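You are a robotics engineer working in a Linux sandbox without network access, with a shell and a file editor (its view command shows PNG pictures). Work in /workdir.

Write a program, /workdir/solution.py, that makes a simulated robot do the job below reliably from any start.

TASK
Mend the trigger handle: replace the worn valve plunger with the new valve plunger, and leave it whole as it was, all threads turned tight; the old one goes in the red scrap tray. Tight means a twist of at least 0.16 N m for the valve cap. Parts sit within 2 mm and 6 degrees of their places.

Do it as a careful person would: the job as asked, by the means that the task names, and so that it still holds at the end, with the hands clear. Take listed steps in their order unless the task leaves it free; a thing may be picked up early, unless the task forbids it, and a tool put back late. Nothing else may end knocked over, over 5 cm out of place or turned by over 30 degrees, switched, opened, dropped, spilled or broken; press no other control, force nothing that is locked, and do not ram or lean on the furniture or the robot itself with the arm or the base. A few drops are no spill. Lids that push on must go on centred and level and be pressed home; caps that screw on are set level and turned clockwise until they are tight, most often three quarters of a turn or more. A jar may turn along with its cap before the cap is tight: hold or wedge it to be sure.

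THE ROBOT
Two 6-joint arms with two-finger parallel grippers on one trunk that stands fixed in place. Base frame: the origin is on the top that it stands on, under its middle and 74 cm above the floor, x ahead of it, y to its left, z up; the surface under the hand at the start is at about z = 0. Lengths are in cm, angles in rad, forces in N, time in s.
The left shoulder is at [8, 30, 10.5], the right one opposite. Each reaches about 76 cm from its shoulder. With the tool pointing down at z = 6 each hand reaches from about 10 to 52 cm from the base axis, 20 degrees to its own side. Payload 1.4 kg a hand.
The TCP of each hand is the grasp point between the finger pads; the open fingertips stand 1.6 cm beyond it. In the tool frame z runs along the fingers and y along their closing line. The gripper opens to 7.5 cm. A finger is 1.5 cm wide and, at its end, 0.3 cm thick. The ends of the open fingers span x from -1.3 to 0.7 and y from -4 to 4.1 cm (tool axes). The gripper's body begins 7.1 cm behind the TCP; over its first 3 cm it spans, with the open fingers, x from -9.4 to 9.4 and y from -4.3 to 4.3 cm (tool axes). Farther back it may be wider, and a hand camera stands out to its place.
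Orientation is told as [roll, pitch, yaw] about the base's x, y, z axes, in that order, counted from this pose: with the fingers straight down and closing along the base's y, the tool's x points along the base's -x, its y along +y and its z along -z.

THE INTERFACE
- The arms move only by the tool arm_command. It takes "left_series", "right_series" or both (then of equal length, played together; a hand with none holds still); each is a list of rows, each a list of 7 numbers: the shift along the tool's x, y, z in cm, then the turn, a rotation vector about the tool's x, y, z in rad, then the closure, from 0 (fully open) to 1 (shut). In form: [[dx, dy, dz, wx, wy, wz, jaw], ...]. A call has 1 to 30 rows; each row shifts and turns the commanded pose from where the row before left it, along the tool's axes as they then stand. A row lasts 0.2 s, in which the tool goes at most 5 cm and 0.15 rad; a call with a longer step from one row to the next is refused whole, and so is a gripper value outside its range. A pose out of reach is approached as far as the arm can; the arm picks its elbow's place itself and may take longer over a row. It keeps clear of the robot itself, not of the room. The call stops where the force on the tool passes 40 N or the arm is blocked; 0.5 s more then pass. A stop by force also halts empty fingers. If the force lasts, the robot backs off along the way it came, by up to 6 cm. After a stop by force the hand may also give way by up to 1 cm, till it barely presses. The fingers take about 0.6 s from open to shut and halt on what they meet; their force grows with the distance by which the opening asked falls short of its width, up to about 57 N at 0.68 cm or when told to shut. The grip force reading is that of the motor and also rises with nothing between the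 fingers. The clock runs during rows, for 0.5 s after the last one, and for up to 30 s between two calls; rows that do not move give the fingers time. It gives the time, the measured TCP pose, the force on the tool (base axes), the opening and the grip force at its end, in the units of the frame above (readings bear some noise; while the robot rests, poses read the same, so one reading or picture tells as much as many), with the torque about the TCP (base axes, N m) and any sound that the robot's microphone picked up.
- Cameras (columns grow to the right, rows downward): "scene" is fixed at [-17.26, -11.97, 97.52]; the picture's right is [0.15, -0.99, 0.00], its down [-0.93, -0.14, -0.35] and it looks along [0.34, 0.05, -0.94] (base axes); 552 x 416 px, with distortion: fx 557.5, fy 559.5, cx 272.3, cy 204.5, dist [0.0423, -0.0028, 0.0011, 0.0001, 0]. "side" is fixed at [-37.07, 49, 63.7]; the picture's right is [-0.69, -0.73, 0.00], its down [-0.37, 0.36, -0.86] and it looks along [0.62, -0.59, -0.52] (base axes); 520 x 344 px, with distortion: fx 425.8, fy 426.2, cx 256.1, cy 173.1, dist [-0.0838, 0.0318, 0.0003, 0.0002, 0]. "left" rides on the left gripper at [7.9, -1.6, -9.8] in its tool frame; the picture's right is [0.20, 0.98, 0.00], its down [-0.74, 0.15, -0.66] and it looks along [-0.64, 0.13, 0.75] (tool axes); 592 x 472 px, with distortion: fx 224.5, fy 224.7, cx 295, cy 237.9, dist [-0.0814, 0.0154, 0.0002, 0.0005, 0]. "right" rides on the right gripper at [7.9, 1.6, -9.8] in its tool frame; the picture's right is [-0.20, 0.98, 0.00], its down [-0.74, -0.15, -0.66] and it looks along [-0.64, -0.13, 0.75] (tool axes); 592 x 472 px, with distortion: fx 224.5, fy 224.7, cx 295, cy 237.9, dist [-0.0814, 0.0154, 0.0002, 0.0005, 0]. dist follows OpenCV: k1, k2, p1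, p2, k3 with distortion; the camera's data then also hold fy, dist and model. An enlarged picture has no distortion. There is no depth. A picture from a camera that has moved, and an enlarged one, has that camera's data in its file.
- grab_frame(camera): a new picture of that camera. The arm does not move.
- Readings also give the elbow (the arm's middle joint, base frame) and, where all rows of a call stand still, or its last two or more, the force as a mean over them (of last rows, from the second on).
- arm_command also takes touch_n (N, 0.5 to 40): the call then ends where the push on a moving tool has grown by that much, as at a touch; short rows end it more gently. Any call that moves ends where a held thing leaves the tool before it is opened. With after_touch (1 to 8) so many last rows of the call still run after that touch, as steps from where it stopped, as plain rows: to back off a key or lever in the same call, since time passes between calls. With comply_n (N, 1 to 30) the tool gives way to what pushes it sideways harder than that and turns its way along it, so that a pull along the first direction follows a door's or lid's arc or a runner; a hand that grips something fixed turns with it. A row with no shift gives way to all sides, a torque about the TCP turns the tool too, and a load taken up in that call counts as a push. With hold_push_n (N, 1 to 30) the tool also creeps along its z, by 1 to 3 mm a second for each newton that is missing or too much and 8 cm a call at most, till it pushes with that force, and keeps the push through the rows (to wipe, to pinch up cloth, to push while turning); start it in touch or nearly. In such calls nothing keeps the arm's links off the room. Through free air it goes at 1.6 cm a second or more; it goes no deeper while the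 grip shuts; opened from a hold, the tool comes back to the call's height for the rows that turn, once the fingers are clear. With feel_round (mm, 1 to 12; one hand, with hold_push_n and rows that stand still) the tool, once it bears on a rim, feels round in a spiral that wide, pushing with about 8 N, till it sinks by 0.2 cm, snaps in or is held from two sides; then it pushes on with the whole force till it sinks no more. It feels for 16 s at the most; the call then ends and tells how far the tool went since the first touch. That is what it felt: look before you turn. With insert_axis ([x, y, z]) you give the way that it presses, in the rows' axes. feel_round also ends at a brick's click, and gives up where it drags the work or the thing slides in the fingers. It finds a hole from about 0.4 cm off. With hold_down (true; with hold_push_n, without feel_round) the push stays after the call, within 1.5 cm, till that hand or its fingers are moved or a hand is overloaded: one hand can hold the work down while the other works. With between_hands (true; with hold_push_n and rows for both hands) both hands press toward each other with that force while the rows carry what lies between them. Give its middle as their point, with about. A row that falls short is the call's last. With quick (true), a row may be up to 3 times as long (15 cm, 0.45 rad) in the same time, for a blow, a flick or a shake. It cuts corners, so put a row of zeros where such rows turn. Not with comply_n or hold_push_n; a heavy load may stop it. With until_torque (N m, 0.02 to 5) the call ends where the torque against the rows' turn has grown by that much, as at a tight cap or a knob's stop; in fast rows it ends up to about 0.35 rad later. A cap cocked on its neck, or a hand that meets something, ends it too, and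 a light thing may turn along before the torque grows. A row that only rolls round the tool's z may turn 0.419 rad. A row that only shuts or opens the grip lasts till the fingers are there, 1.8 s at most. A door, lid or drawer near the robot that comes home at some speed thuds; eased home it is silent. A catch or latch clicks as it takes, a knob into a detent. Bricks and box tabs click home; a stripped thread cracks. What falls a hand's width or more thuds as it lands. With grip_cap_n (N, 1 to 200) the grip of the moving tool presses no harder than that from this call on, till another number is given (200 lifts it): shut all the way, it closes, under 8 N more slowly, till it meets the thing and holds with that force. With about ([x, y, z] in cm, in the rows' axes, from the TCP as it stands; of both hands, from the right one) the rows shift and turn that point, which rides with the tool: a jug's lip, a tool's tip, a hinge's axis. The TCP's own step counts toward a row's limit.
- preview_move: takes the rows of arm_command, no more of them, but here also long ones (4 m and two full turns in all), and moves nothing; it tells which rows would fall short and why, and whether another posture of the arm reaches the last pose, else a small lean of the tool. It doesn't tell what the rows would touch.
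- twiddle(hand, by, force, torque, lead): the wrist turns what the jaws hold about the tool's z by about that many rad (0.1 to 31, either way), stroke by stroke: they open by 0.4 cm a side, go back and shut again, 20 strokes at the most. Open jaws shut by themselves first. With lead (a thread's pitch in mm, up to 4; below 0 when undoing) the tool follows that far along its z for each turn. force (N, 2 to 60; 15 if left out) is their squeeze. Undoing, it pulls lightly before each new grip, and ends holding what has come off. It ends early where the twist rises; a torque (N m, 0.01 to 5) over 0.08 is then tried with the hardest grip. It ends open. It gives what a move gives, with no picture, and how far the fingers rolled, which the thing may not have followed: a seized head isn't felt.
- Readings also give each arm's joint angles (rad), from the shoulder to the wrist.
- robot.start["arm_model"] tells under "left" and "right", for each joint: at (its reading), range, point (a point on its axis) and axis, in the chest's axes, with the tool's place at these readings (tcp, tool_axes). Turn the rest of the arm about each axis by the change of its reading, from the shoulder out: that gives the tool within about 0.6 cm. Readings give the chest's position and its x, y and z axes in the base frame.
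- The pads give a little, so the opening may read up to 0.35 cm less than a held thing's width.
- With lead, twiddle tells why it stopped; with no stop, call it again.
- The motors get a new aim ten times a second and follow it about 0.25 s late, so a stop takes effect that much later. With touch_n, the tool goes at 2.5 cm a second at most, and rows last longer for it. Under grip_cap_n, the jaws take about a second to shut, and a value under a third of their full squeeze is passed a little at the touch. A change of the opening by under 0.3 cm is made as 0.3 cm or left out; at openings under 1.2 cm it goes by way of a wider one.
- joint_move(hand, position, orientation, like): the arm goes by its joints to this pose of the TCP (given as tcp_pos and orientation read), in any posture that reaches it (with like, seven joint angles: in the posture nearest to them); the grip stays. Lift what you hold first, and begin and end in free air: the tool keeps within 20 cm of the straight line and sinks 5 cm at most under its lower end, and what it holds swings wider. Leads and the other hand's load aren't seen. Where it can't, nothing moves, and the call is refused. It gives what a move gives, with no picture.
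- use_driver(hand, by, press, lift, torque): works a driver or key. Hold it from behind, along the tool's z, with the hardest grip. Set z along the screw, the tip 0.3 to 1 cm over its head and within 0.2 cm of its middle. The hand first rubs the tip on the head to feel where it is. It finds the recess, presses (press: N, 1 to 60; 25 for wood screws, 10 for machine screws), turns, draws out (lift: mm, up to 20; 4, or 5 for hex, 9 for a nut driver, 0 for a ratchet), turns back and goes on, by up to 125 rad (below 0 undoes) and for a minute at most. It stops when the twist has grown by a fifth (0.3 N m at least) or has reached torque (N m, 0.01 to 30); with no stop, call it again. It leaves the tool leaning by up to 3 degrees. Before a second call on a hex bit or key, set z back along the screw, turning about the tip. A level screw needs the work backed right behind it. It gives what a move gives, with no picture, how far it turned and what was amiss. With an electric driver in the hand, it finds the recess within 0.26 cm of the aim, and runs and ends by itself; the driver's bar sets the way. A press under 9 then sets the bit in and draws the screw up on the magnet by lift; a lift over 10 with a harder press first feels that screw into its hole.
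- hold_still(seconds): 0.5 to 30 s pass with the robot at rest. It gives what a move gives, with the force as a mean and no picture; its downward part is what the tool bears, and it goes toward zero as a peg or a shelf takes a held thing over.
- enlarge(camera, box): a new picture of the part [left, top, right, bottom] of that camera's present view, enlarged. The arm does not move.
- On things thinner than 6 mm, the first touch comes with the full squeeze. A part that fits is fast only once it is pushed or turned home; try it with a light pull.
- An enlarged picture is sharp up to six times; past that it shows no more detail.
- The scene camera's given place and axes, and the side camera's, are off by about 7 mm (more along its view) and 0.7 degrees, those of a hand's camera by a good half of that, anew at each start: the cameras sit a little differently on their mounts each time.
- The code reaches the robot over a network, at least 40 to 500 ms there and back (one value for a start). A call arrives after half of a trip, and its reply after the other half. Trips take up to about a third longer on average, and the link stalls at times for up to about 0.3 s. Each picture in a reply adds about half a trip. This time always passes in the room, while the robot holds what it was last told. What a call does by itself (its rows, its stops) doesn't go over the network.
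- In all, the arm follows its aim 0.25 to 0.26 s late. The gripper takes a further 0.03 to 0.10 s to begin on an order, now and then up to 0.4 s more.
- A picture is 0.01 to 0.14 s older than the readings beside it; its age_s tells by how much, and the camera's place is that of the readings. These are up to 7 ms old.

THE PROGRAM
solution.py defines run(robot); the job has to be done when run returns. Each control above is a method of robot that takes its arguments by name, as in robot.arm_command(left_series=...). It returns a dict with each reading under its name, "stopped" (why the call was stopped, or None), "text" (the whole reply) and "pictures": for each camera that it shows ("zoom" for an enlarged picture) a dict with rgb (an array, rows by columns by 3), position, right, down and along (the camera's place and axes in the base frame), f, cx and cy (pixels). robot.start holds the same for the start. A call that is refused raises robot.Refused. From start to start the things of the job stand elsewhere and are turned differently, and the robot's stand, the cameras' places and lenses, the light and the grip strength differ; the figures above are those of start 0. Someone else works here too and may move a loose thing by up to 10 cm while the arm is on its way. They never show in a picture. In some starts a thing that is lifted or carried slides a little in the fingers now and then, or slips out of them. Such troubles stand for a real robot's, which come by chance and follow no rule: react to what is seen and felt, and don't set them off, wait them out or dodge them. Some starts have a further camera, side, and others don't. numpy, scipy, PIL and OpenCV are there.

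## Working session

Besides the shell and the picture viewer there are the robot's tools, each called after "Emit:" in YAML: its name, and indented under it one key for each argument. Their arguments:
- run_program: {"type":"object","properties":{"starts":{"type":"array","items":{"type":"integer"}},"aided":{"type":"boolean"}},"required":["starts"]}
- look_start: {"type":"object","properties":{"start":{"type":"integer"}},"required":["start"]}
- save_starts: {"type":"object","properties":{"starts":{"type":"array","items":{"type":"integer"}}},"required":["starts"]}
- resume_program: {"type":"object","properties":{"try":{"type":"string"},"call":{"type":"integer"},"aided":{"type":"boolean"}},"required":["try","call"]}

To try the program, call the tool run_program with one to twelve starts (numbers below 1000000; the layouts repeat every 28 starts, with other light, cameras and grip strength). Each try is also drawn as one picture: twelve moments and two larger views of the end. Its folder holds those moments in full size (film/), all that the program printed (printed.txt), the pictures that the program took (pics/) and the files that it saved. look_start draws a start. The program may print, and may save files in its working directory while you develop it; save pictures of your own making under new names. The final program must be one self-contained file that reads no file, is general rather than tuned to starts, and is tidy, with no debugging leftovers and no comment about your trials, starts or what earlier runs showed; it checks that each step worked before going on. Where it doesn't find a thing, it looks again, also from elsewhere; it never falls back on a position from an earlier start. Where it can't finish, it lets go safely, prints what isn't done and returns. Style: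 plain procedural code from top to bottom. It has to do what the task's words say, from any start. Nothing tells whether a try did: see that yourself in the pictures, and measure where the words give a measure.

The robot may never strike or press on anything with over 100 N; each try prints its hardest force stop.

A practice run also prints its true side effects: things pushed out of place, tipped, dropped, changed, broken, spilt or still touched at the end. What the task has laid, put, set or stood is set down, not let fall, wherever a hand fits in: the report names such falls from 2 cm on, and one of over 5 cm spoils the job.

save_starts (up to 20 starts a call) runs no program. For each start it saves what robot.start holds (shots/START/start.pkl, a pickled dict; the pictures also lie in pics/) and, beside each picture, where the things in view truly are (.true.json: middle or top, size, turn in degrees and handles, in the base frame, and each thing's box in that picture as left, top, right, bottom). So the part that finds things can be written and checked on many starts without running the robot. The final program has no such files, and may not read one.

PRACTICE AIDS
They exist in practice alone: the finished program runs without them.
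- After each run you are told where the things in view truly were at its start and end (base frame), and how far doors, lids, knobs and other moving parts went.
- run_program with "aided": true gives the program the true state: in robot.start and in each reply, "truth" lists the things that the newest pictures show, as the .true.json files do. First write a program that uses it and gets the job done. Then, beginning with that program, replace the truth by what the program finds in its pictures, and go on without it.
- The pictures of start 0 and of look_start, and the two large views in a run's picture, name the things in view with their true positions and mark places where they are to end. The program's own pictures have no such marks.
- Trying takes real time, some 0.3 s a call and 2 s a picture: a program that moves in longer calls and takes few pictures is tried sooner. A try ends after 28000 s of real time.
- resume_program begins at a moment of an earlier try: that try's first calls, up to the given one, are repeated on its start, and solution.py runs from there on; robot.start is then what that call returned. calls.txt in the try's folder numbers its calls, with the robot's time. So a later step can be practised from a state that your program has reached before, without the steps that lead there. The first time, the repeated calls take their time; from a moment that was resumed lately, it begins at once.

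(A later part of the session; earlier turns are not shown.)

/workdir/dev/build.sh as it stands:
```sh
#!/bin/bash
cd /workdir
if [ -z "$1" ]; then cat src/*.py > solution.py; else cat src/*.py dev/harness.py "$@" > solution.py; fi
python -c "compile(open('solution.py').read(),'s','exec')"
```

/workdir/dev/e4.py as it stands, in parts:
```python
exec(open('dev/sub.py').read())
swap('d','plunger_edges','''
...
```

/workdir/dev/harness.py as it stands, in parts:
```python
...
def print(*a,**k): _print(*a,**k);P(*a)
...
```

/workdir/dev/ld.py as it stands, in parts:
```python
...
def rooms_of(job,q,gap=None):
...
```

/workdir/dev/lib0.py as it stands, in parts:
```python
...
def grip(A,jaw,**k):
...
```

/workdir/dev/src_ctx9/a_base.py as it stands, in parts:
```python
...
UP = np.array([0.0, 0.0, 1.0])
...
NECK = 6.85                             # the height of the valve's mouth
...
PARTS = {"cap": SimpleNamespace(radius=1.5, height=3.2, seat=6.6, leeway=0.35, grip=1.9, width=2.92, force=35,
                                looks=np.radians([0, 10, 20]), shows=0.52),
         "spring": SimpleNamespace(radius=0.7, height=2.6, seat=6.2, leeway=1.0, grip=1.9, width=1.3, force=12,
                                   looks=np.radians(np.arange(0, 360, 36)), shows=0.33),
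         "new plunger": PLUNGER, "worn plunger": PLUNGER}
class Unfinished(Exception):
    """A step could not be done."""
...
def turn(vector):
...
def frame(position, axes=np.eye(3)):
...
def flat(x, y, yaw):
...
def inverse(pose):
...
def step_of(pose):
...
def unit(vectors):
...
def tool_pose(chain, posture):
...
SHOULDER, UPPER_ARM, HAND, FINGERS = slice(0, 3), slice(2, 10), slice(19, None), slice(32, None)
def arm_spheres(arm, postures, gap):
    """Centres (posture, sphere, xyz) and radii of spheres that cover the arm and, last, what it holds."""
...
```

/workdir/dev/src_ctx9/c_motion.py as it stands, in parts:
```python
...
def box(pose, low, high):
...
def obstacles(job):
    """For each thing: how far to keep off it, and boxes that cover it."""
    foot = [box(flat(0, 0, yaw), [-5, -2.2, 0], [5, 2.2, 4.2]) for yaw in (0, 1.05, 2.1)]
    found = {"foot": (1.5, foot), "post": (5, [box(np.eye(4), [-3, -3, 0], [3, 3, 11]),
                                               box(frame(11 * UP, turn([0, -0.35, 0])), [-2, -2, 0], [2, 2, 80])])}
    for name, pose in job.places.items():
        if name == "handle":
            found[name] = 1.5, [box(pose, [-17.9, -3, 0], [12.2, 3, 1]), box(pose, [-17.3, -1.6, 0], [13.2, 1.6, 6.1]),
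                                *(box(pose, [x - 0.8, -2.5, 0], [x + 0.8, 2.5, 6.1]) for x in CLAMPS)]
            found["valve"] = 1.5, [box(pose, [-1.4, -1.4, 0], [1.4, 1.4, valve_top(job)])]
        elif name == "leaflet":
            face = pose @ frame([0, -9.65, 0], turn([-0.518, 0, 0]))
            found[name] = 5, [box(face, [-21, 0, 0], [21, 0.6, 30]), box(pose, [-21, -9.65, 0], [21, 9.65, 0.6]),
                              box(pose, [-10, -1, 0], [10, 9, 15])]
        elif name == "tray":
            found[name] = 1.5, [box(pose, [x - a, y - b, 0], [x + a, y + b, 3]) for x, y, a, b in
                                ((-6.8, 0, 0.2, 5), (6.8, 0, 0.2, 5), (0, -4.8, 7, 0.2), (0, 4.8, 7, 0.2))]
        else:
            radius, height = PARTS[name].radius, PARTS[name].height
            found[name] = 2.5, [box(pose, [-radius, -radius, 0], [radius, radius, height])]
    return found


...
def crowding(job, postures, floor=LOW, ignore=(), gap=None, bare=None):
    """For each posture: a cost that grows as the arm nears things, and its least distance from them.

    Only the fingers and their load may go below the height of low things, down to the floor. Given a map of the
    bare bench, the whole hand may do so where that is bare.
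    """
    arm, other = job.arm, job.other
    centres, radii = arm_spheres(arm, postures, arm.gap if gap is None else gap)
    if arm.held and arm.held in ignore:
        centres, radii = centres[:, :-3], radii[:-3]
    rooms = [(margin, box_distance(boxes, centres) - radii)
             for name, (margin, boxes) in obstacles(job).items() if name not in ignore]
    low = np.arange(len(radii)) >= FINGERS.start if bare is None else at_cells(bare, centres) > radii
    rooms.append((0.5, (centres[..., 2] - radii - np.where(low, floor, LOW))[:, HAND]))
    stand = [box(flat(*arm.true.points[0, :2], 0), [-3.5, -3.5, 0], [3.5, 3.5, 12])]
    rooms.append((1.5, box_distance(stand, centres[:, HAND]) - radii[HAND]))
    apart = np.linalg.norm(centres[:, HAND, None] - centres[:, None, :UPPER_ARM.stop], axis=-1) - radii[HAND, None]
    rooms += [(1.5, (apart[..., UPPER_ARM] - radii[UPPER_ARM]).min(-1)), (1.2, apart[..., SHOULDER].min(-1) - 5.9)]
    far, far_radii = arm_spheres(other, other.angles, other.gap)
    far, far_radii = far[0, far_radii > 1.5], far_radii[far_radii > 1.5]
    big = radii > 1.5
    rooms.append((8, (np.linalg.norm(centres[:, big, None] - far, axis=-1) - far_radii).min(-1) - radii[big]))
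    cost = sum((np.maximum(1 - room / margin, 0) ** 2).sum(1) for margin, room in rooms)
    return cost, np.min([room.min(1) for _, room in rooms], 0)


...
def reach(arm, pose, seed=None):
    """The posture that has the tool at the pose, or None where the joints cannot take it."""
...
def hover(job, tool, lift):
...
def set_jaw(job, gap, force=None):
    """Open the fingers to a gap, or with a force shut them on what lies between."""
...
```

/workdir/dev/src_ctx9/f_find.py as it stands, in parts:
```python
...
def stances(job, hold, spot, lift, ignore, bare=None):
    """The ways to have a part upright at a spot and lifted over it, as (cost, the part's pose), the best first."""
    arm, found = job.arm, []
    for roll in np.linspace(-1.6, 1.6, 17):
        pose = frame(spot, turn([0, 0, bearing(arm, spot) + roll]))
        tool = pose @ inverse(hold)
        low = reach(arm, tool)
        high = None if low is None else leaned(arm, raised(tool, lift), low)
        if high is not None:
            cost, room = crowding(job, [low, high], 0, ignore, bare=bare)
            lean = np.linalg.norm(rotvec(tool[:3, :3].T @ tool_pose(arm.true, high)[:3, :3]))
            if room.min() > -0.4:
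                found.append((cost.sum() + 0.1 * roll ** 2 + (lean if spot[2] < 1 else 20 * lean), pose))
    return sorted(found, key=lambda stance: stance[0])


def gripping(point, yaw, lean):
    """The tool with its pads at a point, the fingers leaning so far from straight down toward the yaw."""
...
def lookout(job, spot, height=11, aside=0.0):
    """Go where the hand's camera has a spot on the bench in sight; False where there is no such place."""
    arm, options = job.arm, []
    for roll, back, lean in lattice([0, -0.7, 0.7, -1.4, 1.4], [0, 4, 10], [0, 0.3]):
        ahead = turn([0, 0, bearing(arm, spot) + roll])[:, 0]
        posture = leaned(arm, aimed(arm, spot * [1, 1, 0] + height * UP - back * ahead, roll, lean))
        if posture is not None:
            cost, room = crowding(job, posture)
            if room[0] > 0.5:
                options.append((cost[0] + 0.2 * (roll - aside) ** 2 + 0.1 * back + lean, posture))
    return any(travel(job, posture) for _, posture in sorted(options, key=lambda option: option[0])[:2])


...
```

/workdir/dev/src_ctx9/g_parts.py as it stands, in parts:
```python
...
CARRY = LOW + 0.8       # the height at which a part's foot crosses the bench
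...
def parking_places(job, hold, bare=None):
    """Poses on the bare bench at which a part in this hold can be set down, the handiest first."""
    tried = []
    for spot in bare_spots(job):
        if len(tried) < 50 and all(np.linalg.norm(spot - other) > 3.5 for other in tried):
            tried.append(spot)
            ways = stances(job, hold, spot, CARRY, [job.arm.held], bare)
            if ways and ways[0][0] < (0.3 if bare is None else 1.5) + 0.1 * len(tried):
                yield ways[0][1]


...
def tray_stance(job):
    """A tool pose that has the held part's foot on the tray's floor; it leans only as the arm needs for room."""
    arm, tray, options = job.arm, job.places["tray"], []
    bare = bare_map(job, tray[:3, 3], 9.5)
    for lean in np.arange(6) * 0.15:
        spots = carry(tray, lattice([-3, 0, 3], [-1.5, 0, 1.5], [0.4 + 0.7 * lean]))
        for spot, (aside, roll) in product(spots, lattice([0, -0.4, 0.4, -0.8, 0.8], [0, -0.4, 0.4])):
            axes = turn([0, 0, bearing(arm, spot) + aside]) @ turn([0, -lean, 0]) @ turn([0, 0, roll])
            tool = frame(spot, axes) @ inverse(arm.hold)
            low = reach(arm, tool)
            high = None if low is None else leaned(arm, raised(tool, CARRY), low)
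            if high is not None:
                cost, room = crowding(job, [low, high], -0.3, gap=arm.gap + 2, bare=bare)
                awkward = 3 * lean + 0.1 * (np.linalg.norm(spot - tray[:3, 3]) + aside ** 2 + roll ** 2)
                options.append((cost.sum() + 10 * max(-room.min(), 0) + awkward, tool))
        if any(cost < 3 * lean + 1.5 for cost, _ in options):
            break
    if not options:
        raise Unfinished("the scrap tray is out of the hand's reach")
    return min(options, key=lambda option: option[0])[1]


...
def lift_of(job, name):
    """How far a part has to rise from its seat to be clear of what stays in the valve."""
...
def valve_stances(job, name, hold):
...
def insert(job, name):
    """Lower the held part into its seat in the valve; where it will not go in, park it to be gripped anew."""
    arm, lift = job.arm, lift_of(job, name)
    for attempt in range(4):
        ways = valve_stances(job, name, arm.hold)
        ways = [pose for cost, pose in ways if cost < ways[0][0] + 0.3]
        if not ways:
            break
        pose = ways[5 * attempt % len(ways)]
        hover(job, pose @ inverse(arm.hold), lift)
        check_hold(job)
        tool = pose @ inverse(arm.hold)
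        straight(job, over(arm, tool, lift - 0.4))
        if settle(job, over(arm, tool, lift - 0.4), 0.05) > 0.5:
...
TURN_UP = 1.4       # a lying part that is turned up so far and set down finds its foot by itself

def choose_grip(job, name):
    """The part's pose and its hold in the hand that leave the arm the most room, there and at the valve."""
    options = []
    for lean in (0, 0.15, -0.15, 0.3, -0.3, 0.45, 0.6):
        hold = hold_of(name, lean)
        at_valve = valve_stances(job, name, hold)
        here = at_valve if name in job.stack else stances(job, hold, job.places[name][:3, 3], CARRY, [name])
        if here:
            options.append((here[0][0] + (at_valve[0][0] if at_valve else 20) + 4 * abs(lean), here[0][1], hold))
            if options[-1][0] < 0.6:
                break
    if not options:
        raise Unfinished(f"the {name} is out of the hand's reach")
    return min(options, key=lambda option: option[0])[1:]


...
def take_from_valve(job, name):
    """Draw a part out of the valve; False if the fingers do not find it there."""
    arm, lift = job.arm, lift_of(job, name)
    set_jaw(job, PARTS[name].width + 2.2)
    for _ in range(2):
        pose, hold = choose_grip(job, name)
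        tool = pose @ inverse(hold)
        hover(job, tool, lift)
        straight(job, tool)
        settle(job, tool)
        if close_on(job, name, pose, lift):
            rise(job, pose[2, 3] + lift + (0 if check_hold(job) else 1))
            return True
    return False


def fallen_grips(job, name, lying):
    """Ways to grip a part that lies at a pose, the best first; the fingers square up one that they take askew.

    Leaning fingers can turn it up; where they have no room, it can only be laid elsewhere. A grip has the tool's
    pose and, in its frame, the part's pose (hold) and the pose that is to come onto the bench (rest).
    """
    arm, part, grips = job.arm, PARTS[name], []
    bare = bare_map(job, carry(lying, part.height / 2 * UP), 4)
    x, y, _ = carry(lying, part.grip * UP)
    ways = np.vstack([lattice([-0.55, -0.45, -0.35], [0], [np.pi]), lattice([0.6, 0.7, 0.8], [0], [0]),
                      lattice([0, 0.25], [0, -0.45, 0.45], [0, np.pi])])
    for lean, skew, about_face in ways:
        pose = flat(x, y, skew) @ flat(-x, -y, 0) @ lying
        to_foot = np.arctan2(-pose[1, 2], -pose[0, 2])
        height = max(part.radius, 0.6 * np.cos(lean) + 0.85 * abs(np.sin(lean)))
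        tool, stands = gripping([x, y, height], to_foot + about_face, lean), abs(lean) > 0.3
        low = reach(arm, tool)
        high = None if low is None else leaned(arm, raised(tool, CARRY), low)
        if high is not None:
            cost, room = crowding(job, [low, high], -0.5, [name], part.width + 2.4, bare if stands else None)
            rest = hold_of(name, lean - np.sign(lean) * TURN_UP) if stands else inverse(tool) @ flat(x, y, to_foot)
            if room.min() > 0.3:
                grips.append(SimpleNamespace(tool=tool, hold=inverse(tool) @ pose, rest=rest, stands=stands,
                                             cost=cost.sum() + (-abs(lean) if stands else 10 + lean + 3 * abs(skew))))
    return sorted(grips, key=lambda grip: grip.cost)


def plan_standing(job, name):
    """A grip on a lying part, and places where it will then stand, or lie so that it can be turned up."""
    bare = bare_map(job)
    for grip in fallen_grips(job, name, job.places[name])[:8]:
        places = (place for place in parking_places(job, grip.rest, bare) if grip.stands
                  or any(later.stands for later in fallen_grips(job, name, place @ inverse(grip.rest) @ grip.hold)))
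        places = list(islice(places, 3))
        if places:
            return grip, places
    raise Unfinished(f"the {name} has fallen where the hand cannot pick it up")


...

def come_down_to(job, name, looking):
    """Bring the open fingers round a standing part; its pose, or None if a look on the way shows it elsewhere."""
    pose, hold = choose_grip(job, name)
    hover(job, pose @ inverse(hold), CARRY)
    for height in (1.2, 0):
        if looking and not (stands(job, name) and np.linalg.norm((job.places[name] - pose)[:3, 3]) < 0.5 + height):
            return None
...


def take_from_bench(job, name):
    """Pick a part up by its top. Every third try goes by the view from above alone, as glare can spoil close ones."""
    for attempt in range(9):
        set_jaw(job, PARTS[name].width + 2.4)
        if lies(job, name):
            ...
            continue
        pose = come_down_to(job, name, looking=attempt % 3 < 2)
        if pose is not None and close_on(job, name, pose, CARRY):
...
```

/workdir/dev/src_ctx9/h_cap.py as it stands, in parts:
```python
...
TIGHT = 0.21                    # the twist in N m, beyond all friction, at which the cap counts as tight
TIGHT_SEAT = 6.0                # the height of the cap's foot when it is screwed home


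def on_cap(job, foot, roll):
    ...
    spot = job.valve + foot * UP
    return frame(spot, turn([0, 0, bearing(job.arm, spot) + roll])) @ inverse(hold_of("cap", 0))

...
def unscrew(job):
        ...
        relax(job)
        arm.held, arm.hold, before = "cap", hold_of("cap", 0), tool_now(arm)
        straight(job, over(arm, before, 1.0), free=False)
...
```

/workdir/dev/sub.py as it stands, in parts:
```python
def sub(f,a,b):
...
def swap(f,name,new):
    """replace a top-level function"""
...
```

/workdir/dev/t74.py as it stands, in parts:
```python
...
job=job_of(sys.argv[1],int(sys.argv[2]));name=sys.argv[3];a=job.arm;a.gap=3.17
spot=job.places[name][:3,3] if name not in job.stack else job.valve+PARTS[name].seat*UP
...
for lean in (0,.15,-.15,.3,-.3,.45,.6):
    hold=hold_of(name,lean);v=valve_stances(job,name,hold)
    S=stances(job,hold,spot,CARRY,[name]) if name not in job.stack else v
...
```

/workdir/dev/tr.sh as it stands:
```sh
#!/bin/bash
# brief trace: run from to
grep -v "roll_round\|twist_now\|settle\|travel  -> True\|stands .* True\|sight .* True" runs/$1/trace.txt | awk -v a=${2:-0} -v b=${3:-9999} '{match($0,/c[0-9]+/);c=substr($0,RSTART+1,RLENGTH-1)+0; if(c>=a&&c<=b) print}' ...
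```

```bash
cd /workdir && python - <<'E'
exec(open('dev/sub.py').read())
swap('f','hold_of','''
def tip_depth(lean):
    """How far the lowest corner of leaning fingertips lies under the pads."""
    return 0.6 * np.cos(lean) + 0.85 * abs(np.sin(lean))


def hold_of(height, lean):
    """A standing part's pose in the tool frame when fingers with this lean grip it at a height."""
    return inverse(gripping(height * UP, 0, lean))


def hidden(arm, posture, point):
    """Whether the fingers hide a point from the hand's camera."""
    centres, radii = arm_spheres(arm, posture, arm.gap)
    eye = (tool_pose(arm.true, posture) @ arm.camera)[:3, 3]
    return (np.linalg.norm(np.cross(centres[0] - eye, unit(point - eye)), axis=1) < radii + 0.5)[FINGERS].any()
''')
sub('f',"""                options.append((cost[0] + 0.2 * (roll - aside) ** 2 + 0.1 * back + lean, posture))""",
"""                awkward = 0.2 * (roll - aside) ** 2 + 0.1 * back + lean + 10 * hidden(arm, posture, spot + 2 * UP)
                options.append((cost[0] + awkward, posture))""")
sub('h',"""roll])) @ inverse(hold_of("cap", 0))""","""roll])) @ inverse(CAP_HOLD)""")
sub('h',""""cap", hold_of("cap", 0), tool_now""",""""cap", CAP_HOLD, tool_now""")
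sub('h',"""screwed home
""","""screwed home
CAP_HOLD = hold_of(PARTS["cap"].grip, 0)
""")
sub('g',"""        height = max(part.radius, 0.6 * np.cos(lean) + 0.85 * abs(np.sin(lean)))
        tool, stands = gripping([x, y, height], to_foot + about_face, lean), abs(lean) > 0.3
""","""        tool = gripping([x, y, max(part.radius, tip_depth(lean))], to_foot + about_face, lean)
""")
sub('g',"""        if high is not None:
            cost, room = crowding(job, [low, high], -0.5, [name], part.width + 2.4, bare if stands else None)
            rest = hold_of(name, lean - np.sign(lean) * TURN_UP) if stands else inverse(tool) @ flat(x, y, to_foot)
            if room.min() > 0.3:
                grips.append(SimpleNamespace(tool=tool, hold=inverse(tool) @ pose, rest=rest, stands=stands,
                                             cost=cost.sum() + (-abs(lean) if stands else 10 + lean + 3 * abs(skew))))
""","""        if high is None:
            continue
        turns_up = abs(lean) > 0.3
        cost, room = crowding(job, [low, high], -0.5, [name], part.width + 2.4, bare if turns_up else None)
        rest = hold_of(part.grip, lean - np.sign(lean) * TURN_UP) if turns_up else inverse(tool) @ flat(x, y, to_foot)
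        if room.min() > 0.3:
            grips.append(SimpleNamespace(tool=tool, hold=inverse(tool) @ pose, rest=rest, turns_up=turns_up,
                                         cost=cost.sum() + (-abs(lean) if turns_up else 10 + lean + 3 * abs(skew))))
""")
sub('g',"""if grip.stands
                  or any(later.stands for later in""","""if grip.turns_up
                  or any(later.turns_up for later in""")
swap('g','choose_grip','''
def choose_grip(job, name, tried):
    """The part's pose and its hold in the hand that leave the arm the most room, there and at the valve.

    The tool's pose is added to those tried, and a grip that is like one of them is taken only for want of another.
    """
    part, options = PARTS[name], []
    for lean in (0, 0.15, -0.15, 0.3, -0.3, 0.45, 0.6):
        hold = hold_of(max(part.grip, NECK + 0.4 - part.seat + tip_depth(lean)), lean)
        at_valve = valve_stances(job, name, hold)
        here = at_valve if name in job.stack else stances(job, hold, job.places[name][:3, 3], CARRY, [name])
        awkward = (at_valve[0][0] if at_valve else 20) + 4 * abs(lean) * (1 + abs(lean))
        for cost, pose in here:
            apart = [np.linalg.norm(step_of(inverse(tool) @ pose @ inverse(hold)) * [1, 1, 1, 8, 8, 8]) for tool in tried]
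            options.append((cost + awkward + 3 * np.less(apart, 2).sum(), pose, hold))
        if any(cost < 0.6 for cost, _, _ in options):
            break
    if not options:
        raise Unfinished(f"the {name} is out of the hand's reach")
    _, pose, hold = min(options, key=lambda option: option[0])
    tried.append(pose @ inverse(hold))
    return pose, hold
''')
sub('g',"""    arm, lift = job.arm, lift_of(job, name)
    set_jaw(job, PARTS[name].width + 2.2)
    for _ in range(2):
        pose, hold = choose_grip(job, name)""","""    lift, tried = lift_of(job, name), []
    set_jaw(job, PARTS[name].width + 2.2)
    for _ in range(2):
        pose, hold = choose_grip(job, name, tried)""")
sub('g',"def come_down_to(job, name, looking):","def come_down_to(job, name, tried, looking):")
sub('g',"""    pose, hold = choose_grip(job, name)
    hover(job, pose @ inverse(hold), CARRY)""","""    pose, hold = choose_grip(job, name, tried)
    hover(job, pose @ inverse(hold), CARRY)""")
sub('g',"""    for attempt in range(9):
        set_jaw""","""    tried = []
    for attempt in range(9):
        set_jaw""")
sub('g',"come_down_to(job, name, looking=","come_down_to(job, name, tried, looking=")
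sub('c',"[-2, -2, 0], [2, 2, 80])])}","[-2.6, -2.6, 0], [2.6, 2.6, 80])])}")
E
sed -i 's/hold=hold_of(name,lean)/hold=hold_of(max(PARTS[name].grip,NECK+0.4-PARTS[name].seat+tip_depth(lean)),lean)/' dev/t74.py
cat >> dev/t74.py <<'E'
T=[]
for i in range(4):
    p,h=choose_grip(job,name,T);q=reach(a,p@inverse(h));print('pick',q,round(float(np.arccos(-h[2,2])),2),{k:v for k,v in rooms_of(job,q,3.17).items() if v[0]<2 and k!=name})
E
python dev/t74.py 032_start873 132 "new plunger"; python dev/t74.py 032_start852 195 "worn plunger" | grep pick;  awk 'length>120{print FILENAME": "FNR}' src/*.py
```

```text
[6.22 3.48 0.03]
lean 0 valve 0.28
    11.04 [1.4  0.08 2.03 1.03 1.53 1.12] {'foot': (-0.0, 32), 'post': (0.4, 22)}
    13.74 [1.42 0.11 2.   1.03 1.53 0.94] {'foot': (-0.3, 32), 'post': (0.5, 29)}
    17.08 [1.44 0.13 1.98 1.03 1.53 0.76] {'foot': (-0.2, 32), 'post': (-0.1, 29)}
lean 0.15 valve 0.16
    13.64 [1.49 0.01 2.08 0.98 1.66 1.2 ] {'foot': (0.0, 32), 'post': (0.3, 29)}
    16.34 [1.49 0.01 2.08 0.96 1.65 1.01] {'foot': (-0.3, 32), 'post': (-0.3, 29)}
lean -0.15 valve 0.15
    9.21 [1.33 0.17 1.97 1.09 1.41 1.04] {'foot': (-0.1, 32), 'post': (-0.3, 22)}
    11.66 [1.36 0.21 1.92 1.12 1.43 0.87] {'foot': (-0.4, 32), 'post': (1.0, 22)}
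    14.65 [1.39 0.25 1.87 1.15 1.44 0.7 ] {'foot': (-0.2, 32), 'post': (0.6, 29)}
lean 0.3 valve 0.11
lean -0.3 valve 0.99
    10.22 [1.31 0.32 1.83 1.22 1.33 0.8 ] {'foot': (-0.4, 32), 'post': (0.2, 22)}
    12.98 [1.35 0.37 1.76 1.26 1.37 0.64] {'foot': (-0.2, 34), 'post': (1.1, 22)}
    17.25 [1.4  0.41 1.71 1.3  1.41 0.49] {'foot': (-0.3, 34), 'post': (0.3, 29)}
lean 0.45 valve 0.18
lean 0.6 valve 4.01
    10.68 [ 1.31 -0.07  2.19  0.94  0.94 -1.35] {'foot': (1.1, 35), 'post': (0.9, 65), 'handle': (1.3, 22)}
    11.0 [ 1.31  0.02  2.11  1.08  0.94 -1.59] {'foot': (0.7, 35), 'post': (0.3, 65), 'handle': (1.9, 22)}
    12.04 [ 1.32 -0.15  2.28  0.8   0.97 -1.09] {'foot': (1.2, 34), 'post': (0.1, 64), 'handle': (0.9, 22)}
pick [1.33 0.17 1.97 1.09 1.41 1.04] 0.15 {'foot': (-0.1, 32), 'post': (-0.3, 22)}
pick [1.31 0.32 1.83 1.22 1.33 0.8 ] 0.3 {'foot': (-0.4, 32), 'post': (0.2, 22)}
pick [1.33 0.17 1.97 1.09 1.41 1.04] 0.15 {'foot': (-0.1, 32), 'post': (-0.3, 22)}
pick [1.42 0.11 2.   1.03 1.53 0.94] 0.0 {'foot': (-0.3, 32), 'post': (0.5, 29)}
pick [ 0.17 -0.1   2.06  0.63  1.56  0.04] 0.45 {'handle': (1.3, 32), 'valve': (-0.3, 32)}
pick [ 0.22 -0.08  2.03  0.67  1.75  0.45] 0.45 {'handle': (1.3, 33), 'valve': (-0.4, 34)}
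pick [ 0.11 -0.08  2.03  0.67  1.36 -0.38] 0.45 {'handle': (1.3, 32), 'valve': (-0.1, 35)}
pick [ 0.22 -0.23  2.21  0.47  1.7   0.24] 0.6 {'handle': (1.4, 33), 'valve': (-0.4, 33)}
src/c_motion.py: 25
src/g_parts.py: 191
```

```bash
cd /workdir && python - <<'E'
exec(open('dev/sub.py').read())
sub('c',"""    cost = sum((np.maximum(1 - room / margin, 0) ** 2).sum(1) for margin, room in rooms)
    return cost, np.min([room.min(1) for _, room in rooms], 0)""","""    cost = sum((np.maximum(1 - room / margin, 0) ** 2).sum(1) for margin, room in rooms)
    least = np.min([room.min(1) for _, room in rooms], 0)
    return cost + 10 * np.maximum(-least, 0), least""")
sub('g',"cost.sum() + 10 * max(-room.min(), 0) + awkward","cost.sum() + awkward")
sub('g',"cost, room = crowding(job, [low, high], -0.3, gap=arm.gap + 2, bare=bare)","cost, _ = crowding(job, [low, high], -0.3, gap=arm.gap + 2, bare=bare)")
sub('g',"""            apart = [np.linalg.norm(step_of(inverse(tool) @ pose @ inverse(hold)) * [1, 1, 1, 8, 8, 8]) for tool in tried]
""","""            apart = [np.linalg.norm(step_of(hold @ inverse(pose) @ tool) * [1, 1, 1, 8, 8, 8]) for tool in tried]
""")
sub('c',"""    found = {"foot": (1.5, foot), "post": (5, [box(np.eye(4), [-3, -3, 0], [3, 3, 11]),
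                                               box(frame(11 * UP, turn([0, -0.35, 0])), [-2.6, -2.6, 0], [2.6, 2.6, 80])])}
""","""    post = [box(np.eye(4), [-3, -3, 0], [3, 3, 11]),
            box(frame(11 * UP, turn([0, -0.35, 0])), [-2.6, -2.6, 0], [2.6, 2.6, 80])]
    found = {"foot": (1.5, foot), "post": (5, post)}
""")
E
python dev/t74.py 032_start873 132 "new plunger" | grep pick;  awk 'length>120{print FILENAME": "FNR}' src/*.py; cat dev/t72.py | head -20; cat dev/sum.py
```

```text
pick [1.4  0.08 2.03 1.03 1.53 1.12] 0.0 {'foot': (-0.0, 32), 'post': (0.4, 22)}
pick [1.4  0.08 2.03 1.03 1.53 1.12] 0.0 {'foot': (-0.0, 32), 'post': (0.4, 22)}
pick [1.36 0.21 1.92 1.12 1.43 0.87] 0.15 {'foot': (-0.4, 32), 'post': (1.0, 22)}
pick [1.35 0.37 1.76 1.26 1.37 0.64] 0.3 {'foot': (-0.2, 34), 'post': (1.1, 22)}
exec(open('/workdir/dev/ld.py').read())
import re,resource
for d in sorted(glob.glob('/workdir/runs/031_*/trace.txt')):
    run=d.split('/')[-2];c=re.search(r'c(\d+)\] *> scrap',open(d).read()).group(1);job=job_of(run,c);t0=time.time();tool=tray_stance(job);t1=time.time()-t0
    q=reach(job.arm,tool);R=rooms_of(job,q);part=tool@job.arm.hold;w=plan(job,leaned(job.arm,raised(tool,CARRY),q))
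    print(run,f'{t1:.1f}s',carry(inverse(job.places['tray']),part[:3,3]),'tilt',np.degrees(np.arccos(part[2,2])).round(),q,R['leaflet'],R['tray'],crowding(job,q,-.3,['leaflet'],bare=bare_map(job,job.places['tray'][:3,3],9.5))[1],w is not None and min(rooms_of(job,x)['leaflet'] for x in w),resource.getrusage(0).ru_maxrss//1024)
import sys,glob,re
for d in sorted(glob.glob(f'/workdir/runs/{sys.argv[1]}_*'),key=lambda d:int(d.split('start')[1])):
    try: T=open(d+'/trace.txt').read().split('\n')
    except Exception: print(d,'no trace');continue
    n=lambda p:sum(bool(re.search(p,l)) for l in T)
    print(d.split('/')[-1],T[-2][:16],'stir',n(r'\] *stir'),'none',n('NONE'),'resync',n('RESYNC'),'!!',n('!!'),'search',n('> search'),[l.split('->')[1].strip() for l in T if re.search(r'\] *screw_down',l)],open(d+'/printed.txt').read()[-200:].strip())
```

```bash
cd /workdir && python - <<'E'
exec(open('dev/sub.py').read())
sub('c',"""    least = np.min([room.min(1) for _, room in rooms], 0)
    return cost + 10 * np.maximum(-least, 0), least""","""    return cost, np.min([room.min(1) for _, room in rooms], 0)""")
sub('g',"cost.sum() + awkward","cost.sum() + 10 * max(-room.min(), 0) + awkward")
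sub('g',"cost, _ = crowding(job, [low, high], -0.3, gap=arm.gap + 2, bare=bare)","cost, room = crowding(job, [low, high], -0.3, gap=arm.gap + 2, bare=bare)")
sub('f',"""                found.append((cost.sum() + 0.1 * roll ** 2 + (lean if spot[2] < 1 else 20 * lean), pose))""",
"""                awkward = 0.1 * roll ** 2 + (lean if spot[2] < 1 else 20 * lean)
                found.append((cost.sum() + 10 * max(-room.min(), 0) + awkward, pose))""")
sub('g',"options.append((cost + awkward + 3 * np.less","options.append((cost + awkward + 5 * np.less")
E
python dev/t74.py 032_start873 132 "new plunger" | grep pick; dev/build.sh dev/none.py
```

```text
pick [1.4  0.08 2.03 1.03 1.53 1.12] 0.0 {'foot': (-0.0, 32), 'post': (0.4, 22)}
pick [1.36 0.21 1.92 1.12 1.43 0.87] 0.15 {'foot': (-0.4, 32), 'post': (1.0, 22)}
pick [1.4  0.08 2.03 1.03 1.53 1.12] 0.0 {'foot': (-0.0, 32), 'post': (0.4, 22)}
pick [1.35 0.37 1.76 1.26 1.37 0.64] 0.3 {'foot': (-0.2, 34), 'post': (1.1, 22)}
```

Emit:
run_program:
  starts: [852,873,1104,1125,1160,1181]
  aided: true

```text
start 852: the program ran to its end; ended at 735 s after 440 calls; force stops 0; side effects: none; picture: runs/033_start852/film.png
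truly, at the start (base frame, cm): new valve plunger middle [8.0, -12.4, 2.3], turned 45.0 degrees; valve cap middle [39.2, -24.4, 7.6], turned 135.0 degrees; red scrap tray top [67.5, -37.4, 0.4], turned 108.0 degrees; leaflet middle [30.1, -47.6, 13.3], turned 122.0 degrees; spares board middle [24.4, -6.0, 0.8], turned 135.0 degrees; red scrap tray middle [67.5, -37.4, 1.5], turned 108.0 degrees
truly, at the end (base frame, cm): new valve plunger middle [39.3, -24.4, 6.3], turned -95.0 degrees; valve spring middle [39.2, -24.4, 7.5], turned 164.0 degrees; valve cap middle [39.2, -24.4, 7.6], turned 114.0 degrees; worn valve plunger middle [62.8, -34.6, 1.1], turned 34.0 degrees; red scrap tray top [67.5, -37.4, 0.4], turned 108.0 degrees; leaflet middle [30.8, -48.5, 13.3], turned 122.0 degrees; spares board middle [24.4, -6.0, 0.8], turned 135.0 degrees; red scrap tray middle [67.5, -37.4, 1.5], turned 108.0 degrees

start 873: the program ran to its end; ended at 603 s after 362 calls; force stops 0; side effects: none; picture: runs/033_start873/film.png
truly, at the start (base frame, cm): new valve plunger middle [6.5, 3.6, 2.3], turned 17.0 degrees; valve cap middle [14.5, 20.0, 7.6], turned -90.0 degrees; red scrap tray top [9.2, 50.2, 0.4], turned -125.0 degrees; plain trigger housing middle [46.9, -30.9, 2.3], turned -91.0 degrees; leaflet middle [39.4, 33.0, 13.3], turned -75.0 degrees; returns bench stock tray middle [50.0, -31.0, 2.3], turned -89.0 degrees; plain trigger housing middle [53.1, -30.8, 2.3], turned -86.0 degrees; spares board middle [12.0, -3.5, 0.8], turned -90.0 degrees; red scrap tray middle [9.2, 50.2, 1.5], turned -125.0 degrees
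truly, at the end (base frame, cm): new valve plunger middle [14.5, 20.0, 6.3], turned -177.0 degrees; valve spring middle [14.5, 20.0, 7.5], turned -93.0 degrees; valve cap middle [14.5, 20.0, 7.6], turned -37.0 degrees; worn valve plunger middle [8.3, 51.0, 2.7], turned 31.0 degrees; red scrap tray top [9.2, 50.2, 0.4], turned -125.0 degrees; plain trigger housing middle [46.9, -30.9, 2.3], turned -91.0 degrees; returns bench stock tray middle [50.0, -31.0, 2.3], turned -89.0 degrees; plain trigger housing middle [53.1, -30.8, 2.3], turned -86.0 degrees; spares board middle [12.0, -3.5, 0.8], turned -90.0 degrees; leaflet middle [39.4, 33.0, 13.3], turned -75.0 degrees; red scrap tray middle [9.2, 50.2, 1.5], turned -125.0 degrees

start 1104: the program ran to its end; ended at 741 s after 442 calls; force stops 0; side effects: none; picture: runs/033_start1104/film.png
truly, at the start (base frame, cm): new valve plunger middle [8.0, -12.4, 2.3], turned 45.0 degrees; valve cap middle [39.2, -24.4, 7.6], turned 135.0 degrees; red scrap tray top [67.5, -37.4, 0.4], turned 108.0 degrees; leaflet middle [30.1, -47.6, 13.3], turned 122.0 degrees; spares board middle [24.4, -6.0, 0.8], turned 135.0 degrees; red scrap tray middle [67.5, -37.4, 1.5], turned 108.0 degrees
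truly, at the end (base frame, cm): new valve plunger middle [39.2, -24.4, 6.3], turned -94.0 degrees; valve spring middle [39.2, -24.5, 7.5], turned 117.0 degrees; valve cap middle [39.2, -24.4, 7.6], turned 128.0 degrees; worn valve plunger middle [63.7, -34.5, 1.1], turned 24.0 degrees; red scrap tray top [67.5, -37.4, 0.4], turned 108.0 degrees; leaflet middle [30.9, -48.5, 13.3], turned 122.0 degrees; spares board middle [24.4, -6.0, 0.8], turned 135.0 degrees; red scrap tray middle [67.5, -37.4, 1.5], turned 108.0 degrees

start 1125: the program ran to its end; ended at 750 s after 373 calls; force stops 0; side effects: none; picture: runs/033_start1125/film.png
truly, at the start (base frame, cm): new valve plunger middle [6.5, 3.6, 2.3], turned 17.0 degrees; valve cap middle [14.5, 20.0, 7.6], turned -90.0 degrees; red scrap tray top [9.2, 50.2, 0.4], turned -125.0 degrees; plain trigger housing middle [46.9, -30.9, 2.3], turned -91.0 degrees; leaflet middle [39.4, 33.0, 13.3], turned -75.0 degrees; returns bench stock tray middle [50.0, -31.0, 2.3], turned -89.0 degrees; plain trigger housing middle [53.1, -30.8, 2.3], turned -86.0 degrees; spares board middle [12.0, -3.5, 0.8], turned -90.0 degrees; red scrap tray middle [9.2, 50.2, 1.5], turned -125.0 degrees
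truly, at the end (base frame, cm): new valve plunger middle [14.5, 20.0, 6.3], turned -166.0 degrees; valve spring middle [14.5, 20.0, 7.5], turned -98.0 degrees; valve cap middle [14.5, 20.0, 7.6], turned -39.0 degrees; worn valve plunger middle [9.0, 50.1, 2.7], turned 29.0 degrees; red scrap tray top [9.2, 50.2, 0.4], turned -125.0 degrees; plain trigger housing middle [46.9, -30.9, 2.3], turned -91.0 degrees; returns bench stock tray middle [50.0, -31.0, 2.3], turned -89.0 degrees; plain trigger housing middle [53.1, -30.8, 2.3], turned -86.0 degrees; spares board middle [12.0, -3.5, 0.8], turned -90.0 degrees; leaflet middle [39.4, 33.0, 13.3], turned -75.0 degrees; red scrap tray middle [9.2, 50.2, 1.5], turned -125.0 degrees

start 1160: the program ran to its end; ended at 646 s after 386 calls; force stops 0; side effects: none; picture: runs/033_start1160/film.png
truly, at the start (base frame, cm): new valve plunger middle [8.0, -12.4, 2.3], turned 45.0 degrees; valve cap middle [39.2, -24.4, 7.6], turned 135.0 degrees; red scrap tray top [67.5, -37.4, 0.4], turned 108.0 degrees; leaflet middle [30.1, -47.6, 13.3], turned 122.0 degrees; spares board middle [24.4, -6.0, 0.8], turned 135.0 degrees; red scrap tray middle [67.5, -37.4, 1.5], turned 108.0 degrees
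truly, at the end (base frame, cm): new valve plunger middle [39.2, -24.4, 6.3], turned 90.0 degrees; valve spring middle [39.2, -24.3, 7.5], turned 79.0 degrees; valve cap middle [39.2, -24.4, 7.6], turned -176.0 degrees; worn valve plunger middle [64.2, -32.8, 2.3], turned 51.0 degrees; red scrap tray top [67.5, -37.4, 0.4], turned 108.0 degrees; leaflet middle [30.6, -48.2, 13.3], turned 122.0 degrees; spares board middle [24.4, -6.0, 0.8], turned 135.0 degrees; red scrap tray middle [67.5, -37.4, 1.5], turned 108.0 degrees

start 1181: the program ran to its end; ended at 610 s after 340 calls; force stops 0; side effects: none; picture: runs/033_start1181/film.png
truly, at the start (base frame, cm): new valve plunger middle [6.5, 3.6, 2.3], turned 17.0 degrees; valve cap middle [14.5, 20.0, 7.6], turned -90.0 degrees; red scrap tray top [9.2, 50.2, 0.4], turned -125.0 degrees; plain trigger housing middle [46.9, -30.9, 2.3], turned -91.0 degrees; leaflet middle [39.4, 33.0, 13.3], turned -75.0 degrees; returns bench stock tray middle [50.0, -31.0, 2.3], turned -89.0 degrees; plain trigger housing middle [53.1, -30.8, 2.3], turned -86.0 degrees; spares board middle [12.0, -3.5, 0.8], turned -90.0 degrees; red scrap tray middle [9.2, 50.2, 1.5], turned -125.0 degrees
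truly, at the end (base frame, cm): new valve plunger middle [14.5, 20.0, 6.3], turned -127.0 degrees; valve spring middle [14.5, 20.0, 7.5], turned -105.0 degrees; valve cap middle [14.5, 20.0, 7.6], turned -27.0 degrees; worn valve plunger middle [8.8, 49.9, 2.7], turned 30.0 degrees; red scrap tray top [9.2, 50.2, 0.4], turned -125.0 degrees; plain trigger housing middle [46.9, -30.9, 2.3], turned -91.0 degrees; returns bench stock tray middle [50.0, -31.0, 2.3], turned -89.0 degrees; plain trigger housing middle [53.1, -30.8, 2.3], turned -86.0 degrees; spares board middle [12.0, -3.5, 0.8], turned -90.0 degrees; leaflet middle [39.4, 33.0, 13.3], turned -75.0 degrees; red scrap tray middle [9.2, 50.2, 1.5], turned -125.0 degrees
```

```bash
cd /workdir && python dev/sum.py 033; grep -h "fit spring" runs/033_start{852,1104,1160}/trace.txt | sed 's/  */ /g' | cut -c1-170; dev/tr.sh 033_start1125 100 330 130 | grep -v "fit \|lower" | head -60
```

```text
033_start852 [735s c440] END stir 0 none 1 resync 0 !! 0 search 1 ['True'] 
033_start873 [603s c362] END stir 0 none 0 resync 21 !! 0 search 1 ['True'] 
033_start1104 [741s c442] END stir 0 none 3 resync 1 !! 0 search 1 ['True'] 
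033_start1125 [749s c373] END stir 0 none 0 resync 21 !! 0 search 1 ['True'] 
033_start1160 [646s c386] END stir 0 none 1 resync 0 !! 0 search 1 ['True'] 
033_start1181 [610s c340] END stir 0 none 6 resync 14 !! 0 search 1 ['True'] 
[308s c184] fit spring share 0.62 n 145 at [ 39.77 -24.39 8.98] tilt[-0.1 0.2] d [ 0.52 0. -0.06] TRUE [39.3, -24.4, 10.3] tilt 1 z [9.0, 11.6]
[317s c187] fit spring share 0.43 n 106 at [16.23 -7.75 5.34] tilt[0.6 0.1] d [ 0.01 0.11 -0.08] TRUE [16.0, -8.6, 6.2] tilt 2 z [4.9, 7.5]
[317s c188] fit spring share 0.46 n 113 at [16.23 -7.74 5.34] tilt[1.1 0.3] d [ 0. 0.11 -0.09] TRUE [16.0, -8.6, 6.2] tilt 2 z [4.8, 7.5]
[332s c196] fit spring share 0.44 n 112 at [16.01 -8.05 0.38] tilt[ 1. -2.1] d [ 0.08 0.08 -0.08] TRUE [15.8, -8.9, 1.3] tilt 0 z [0.0, 2.6]
[436s c262] fit spring share 0.43 n 108 at [16.1 -8.05 0.34] tilt[ 1. -2.4] d [ 0.09 -0. -0.04] TRUE [15.8, -8.9, 1.3] tilt 0 z [0.0, 2.6]
[441s c264] fit spring share 0.41 n 121 at [16.16 -8.06 0.4 ] tilt[ 0.9 -2.4] d [ 0.06 -0. 0.06] TRUE [15.8, -8.9, 1.3] tilt 0 z [0.0, 2.6]
[452s c269] fit spring share 0.44 n 105 at [16.05 -8.06 5.72] tilt[-0.1 -1.2] d [ 0.07 -0.04 0.16] TRUE [15.6, -8.7, 6.4] tilt 1 z [5.1, 7.7]
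[452s c270] fit spring share 0.47 n 110 at [16.07 -8.03 5.7 ] tilt[-0.1 -1.2] d [ 0.08 -0.01 0.14] TRUE [15.6, -8.8, 6.5] tilt 1 z [5.2, 7.8]
[459s c272] fit spring share 0.50 n 122 at [ 39.02 -24.66 9.37] tilt[-2.5 0.1] d [-0.06 -0.08 0.11] TRUE [38.5, -24.7, 10.8] tilt 2 z [9.5, 12.2]
[459s c273] fit spring share 0.52 n 122 at [ 39.04 -24.67 9.4 ] tilt[-2.6 0.5] d [-0.05 -0.09 0.13] TRUE [38.6, -24.7, 10.9] tilt 2 z [9.5, 12.2]
[306s c182] fit spring share 0.58 n 133 at [ 39.79 -24.42 9.55] tilt[-1.3 0.1] d [0.54 0.02 0.05] TRUE [39.3, -24.4, 10.8] tilt 1 z [9.4, 12.1]
[316s c185] fit spring share 0.43 n 103 at [33.63 -7.84 5.09] tilt[ 0.7 -1.2] d [-0.02 0.02 -0.01] TRUE [33.4, -7.6, 6.1] tilt 1 z [4.8, 7.5]
[316s c186] fit spring share 0.47 n 110 at [33.65 -7.86 5.11] tilt[ 0.6 -1.5] d [-0. 0. 0.] TRUE [33.4, -7.6, 6.1] tilt 1 z [4.8, 7.4]
[333s c196] fit spring NONE TRUE [33.7, -7.8, 1.3] tilt 0 z [0.0, 2.6]
[340s c198] fit spring share 0.56 n 42 at [33.54 -7.67 0.28] tilt[ 0. -1.1] d [-0.41 0.23 0.09] TRUE [33.7, -7.8, 1.3] tilt 0 z [0.0, 2.6]
[443s c262] fit spring share 0.60 n 52 at [33.65 -7.46 0.22] tilt[ 0.3 -0.6] d [ 0.11 0.21 -0.06] TRUE [33.7, -7.8, 1.3] tilt 0 z [0.0, 2.6]
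[447s c264] fit spring share 0.65 n 108 at [33.69 -7.45 0.31] tilt[-0.3 -1.6] d [0.03 0.01 0.08] TRUE [33.7, -7.8, 1.3] tilt 0 z [0.0, 2.6]
[458s c269] fit spring share 0.79 n 110 at [33.8 -7.43 5.41] tilt[-1.2 -1.5] d [0.04 0.01 0.05] TRUE [33.7, -7.7, 6.2] tilt 1 z [4.9, 7.5]
[463s c271] fit spring share 0.62 n 89 at [ 39.23 -24.38 9.25] tilt[-0.6 0.1] d [0.01 0.02 0.01] TRUE [39.3, -24.4, 10.4] tilt 2 z [9.1, 11.8]
[258s c147] fit spring share 0.56 n 161 at [ 39.86 -24.4 9.01] tilt[-0.5 0.2] d [0.67 0.04 0. ] TRUE [39.2, -24.3, 10.2] tilt 1 z [8.9, 11.5]
[266s c150] fit spring share 0.48 n 140 at [37.8 -9.73 5.35] tilt[-0.1 -1.2] d [ 0.08 -0.12 -0.07] TRUE [37.2, -9.1, 6.5] tilt 1 z [5.2, 7.9]
[266s c151] fit spring share 0.52 n 148 at [37.81 -9.75 5.3 ] tilt[ 0.1 -1.4] d [ 0.1 -0.14 -0.11] TRUE [37.2, -9.1, 6.5] tilt 1 z [5.2, 7.8]
[286s c163] fit spring share 0.52 n 149 at [37.62 -9.96 0.22] tilt[-0.3 -0. ] d [-0.24 0.19 0.25] TRUE [37.2, -9.6, 1.3] tilt 0 z [0.0, 2.6]
[386s c227] fit spring share 0.68 n 53 at [37.21 -9.54 0.18] tilt[ 0. -1.] d [-0.42 0.42 -0.04] TRUE [37.2, -9.6, 1.3] tilt 0 z [0.0, 2.6]
[390s c229] fit spring share 0.66 n 48 at [37.33 -9.35 0.27] tilt[ 0.1 -1.8] d [0.12 0.19 0.09] TRUE [37.2, -9.6, 1.3] tilt 0 z [0.0, 2.6]
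[405s c239] fit spring share 0.66 n 41 at [37.23 -9.45 5.35] tilt[ 0.1 -0.2] d [ 0.03 -0.1 -0.05] TRUE [37.1, -9.5, 6.2] tilt 0 z [4.9, 7.5]
[410s c241] fit spring NONE TRUE [38.9, -24.6, 10.8] tilt 1 z [9.5, 12.1]
[410s c242] fit spring share 0.44 n 31 at [ 38.91 -24.45 9.17] tilt[0.3 2.2] d [-0. 0.16 -0.43] TRUE [38.9, -24.6, 10.7] tilt 1 z [9.4, 12.1]
[242s c101] crowded [24. 26. 0.] -> False 
[260s c112] park spring -> True 
[260s c112] > take_from_valve worn plunger
[278s c120] close_on worn plunger 3.85 -> True tcp [14.34 19.89 12.64] tilt[0.1 0.1] gap 0.76 foot [14.35 19.9 7.78] tilt[ 0. -0.]
[278s c121] take_from_valve worn plunger -> True 
[278s c121] > scrap worn plunger
[304s c136] in_tray -> True 
[304s c136] scrap worn plunger -> True 
[304s c136] > take_from_bench new plunger
[321s c143] RESYNC
[323s c145] RESYNC
[325s c147] RESYNC
[328s c149] RESYNC
[330s c151] RESYNC
[332s c153] RESYNC
[335s c155] RESYNC
[335s c155] > find new plunger
[339s c156] lookout [6.28 3.4 0.14] -> True 
[339s c157] find new plunger -> None 
[353s c164] RESYNC
[356s c166] RESYNC
[358s c168] RESYNC
[360s c170] RESYNC
[363s c172] RESYNC
[365s c174] RESYNC
[367s c176] RESYNC
[367s c176] > find new plunger
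[370s c177] lookout [6.21 3.61 0.2 ] -> True 
[370s c178] find new plunger -> None 
[383s c183] RESYNC
[386s c185] RESYNC
[388s c187] RESYNC
[390s c189] RESYNC
[393s c191] RESYNC
[395s c193] RESYNC
[397s c195] RESYNC
[397s c195] > find new plunger
[402s c196] lookout [6.3 3.28 0.08] -> True 
[402s c197] find new plunger -> None 
[424s c207] close_on new plunger 5.30 -> True tcp [ 6.75 3.12 11.56] tilt[-31.6 -7.1] gap 0.76 foot [6.29 2.9 6.62] tilt[-0.4 1.7]
[424s c208] take_from_bench new plunger -> None 
[424s c208] > insert new plunger
[468s c234] insert new plunger -> True 
[468s c234] > take_from_bench spring
[499s c248] close_on spring 5.30 -> True tcp [23.93 26.02 8.1 ] tilt[-0.5 -0.2] gap 1.29 foot [23.96 25.94 5.21] tilt[0.2 0. ]
[499s c249] take_from_bench spring -> None 
[499s c249] > insert spring
[536s c271] insert spring -> True 
[536s c271] > take_from_bench cap
[556s c281] close_on cap 5.30 -> True tcp [24.06 15.94 8.33] tilt[-0.4 0.1] gap 2.89 foot [23.94 16.02 5.4 ] tilt[ 0.5 -0.3]
[556s c282] take_from_bench cap -> None 
[556s c282] > insert cap
[588s c303] insert cap -> True 
[588s c303] > screw_down 
[588s c303] stroke_range -> (-1.50, 1.50) 
```

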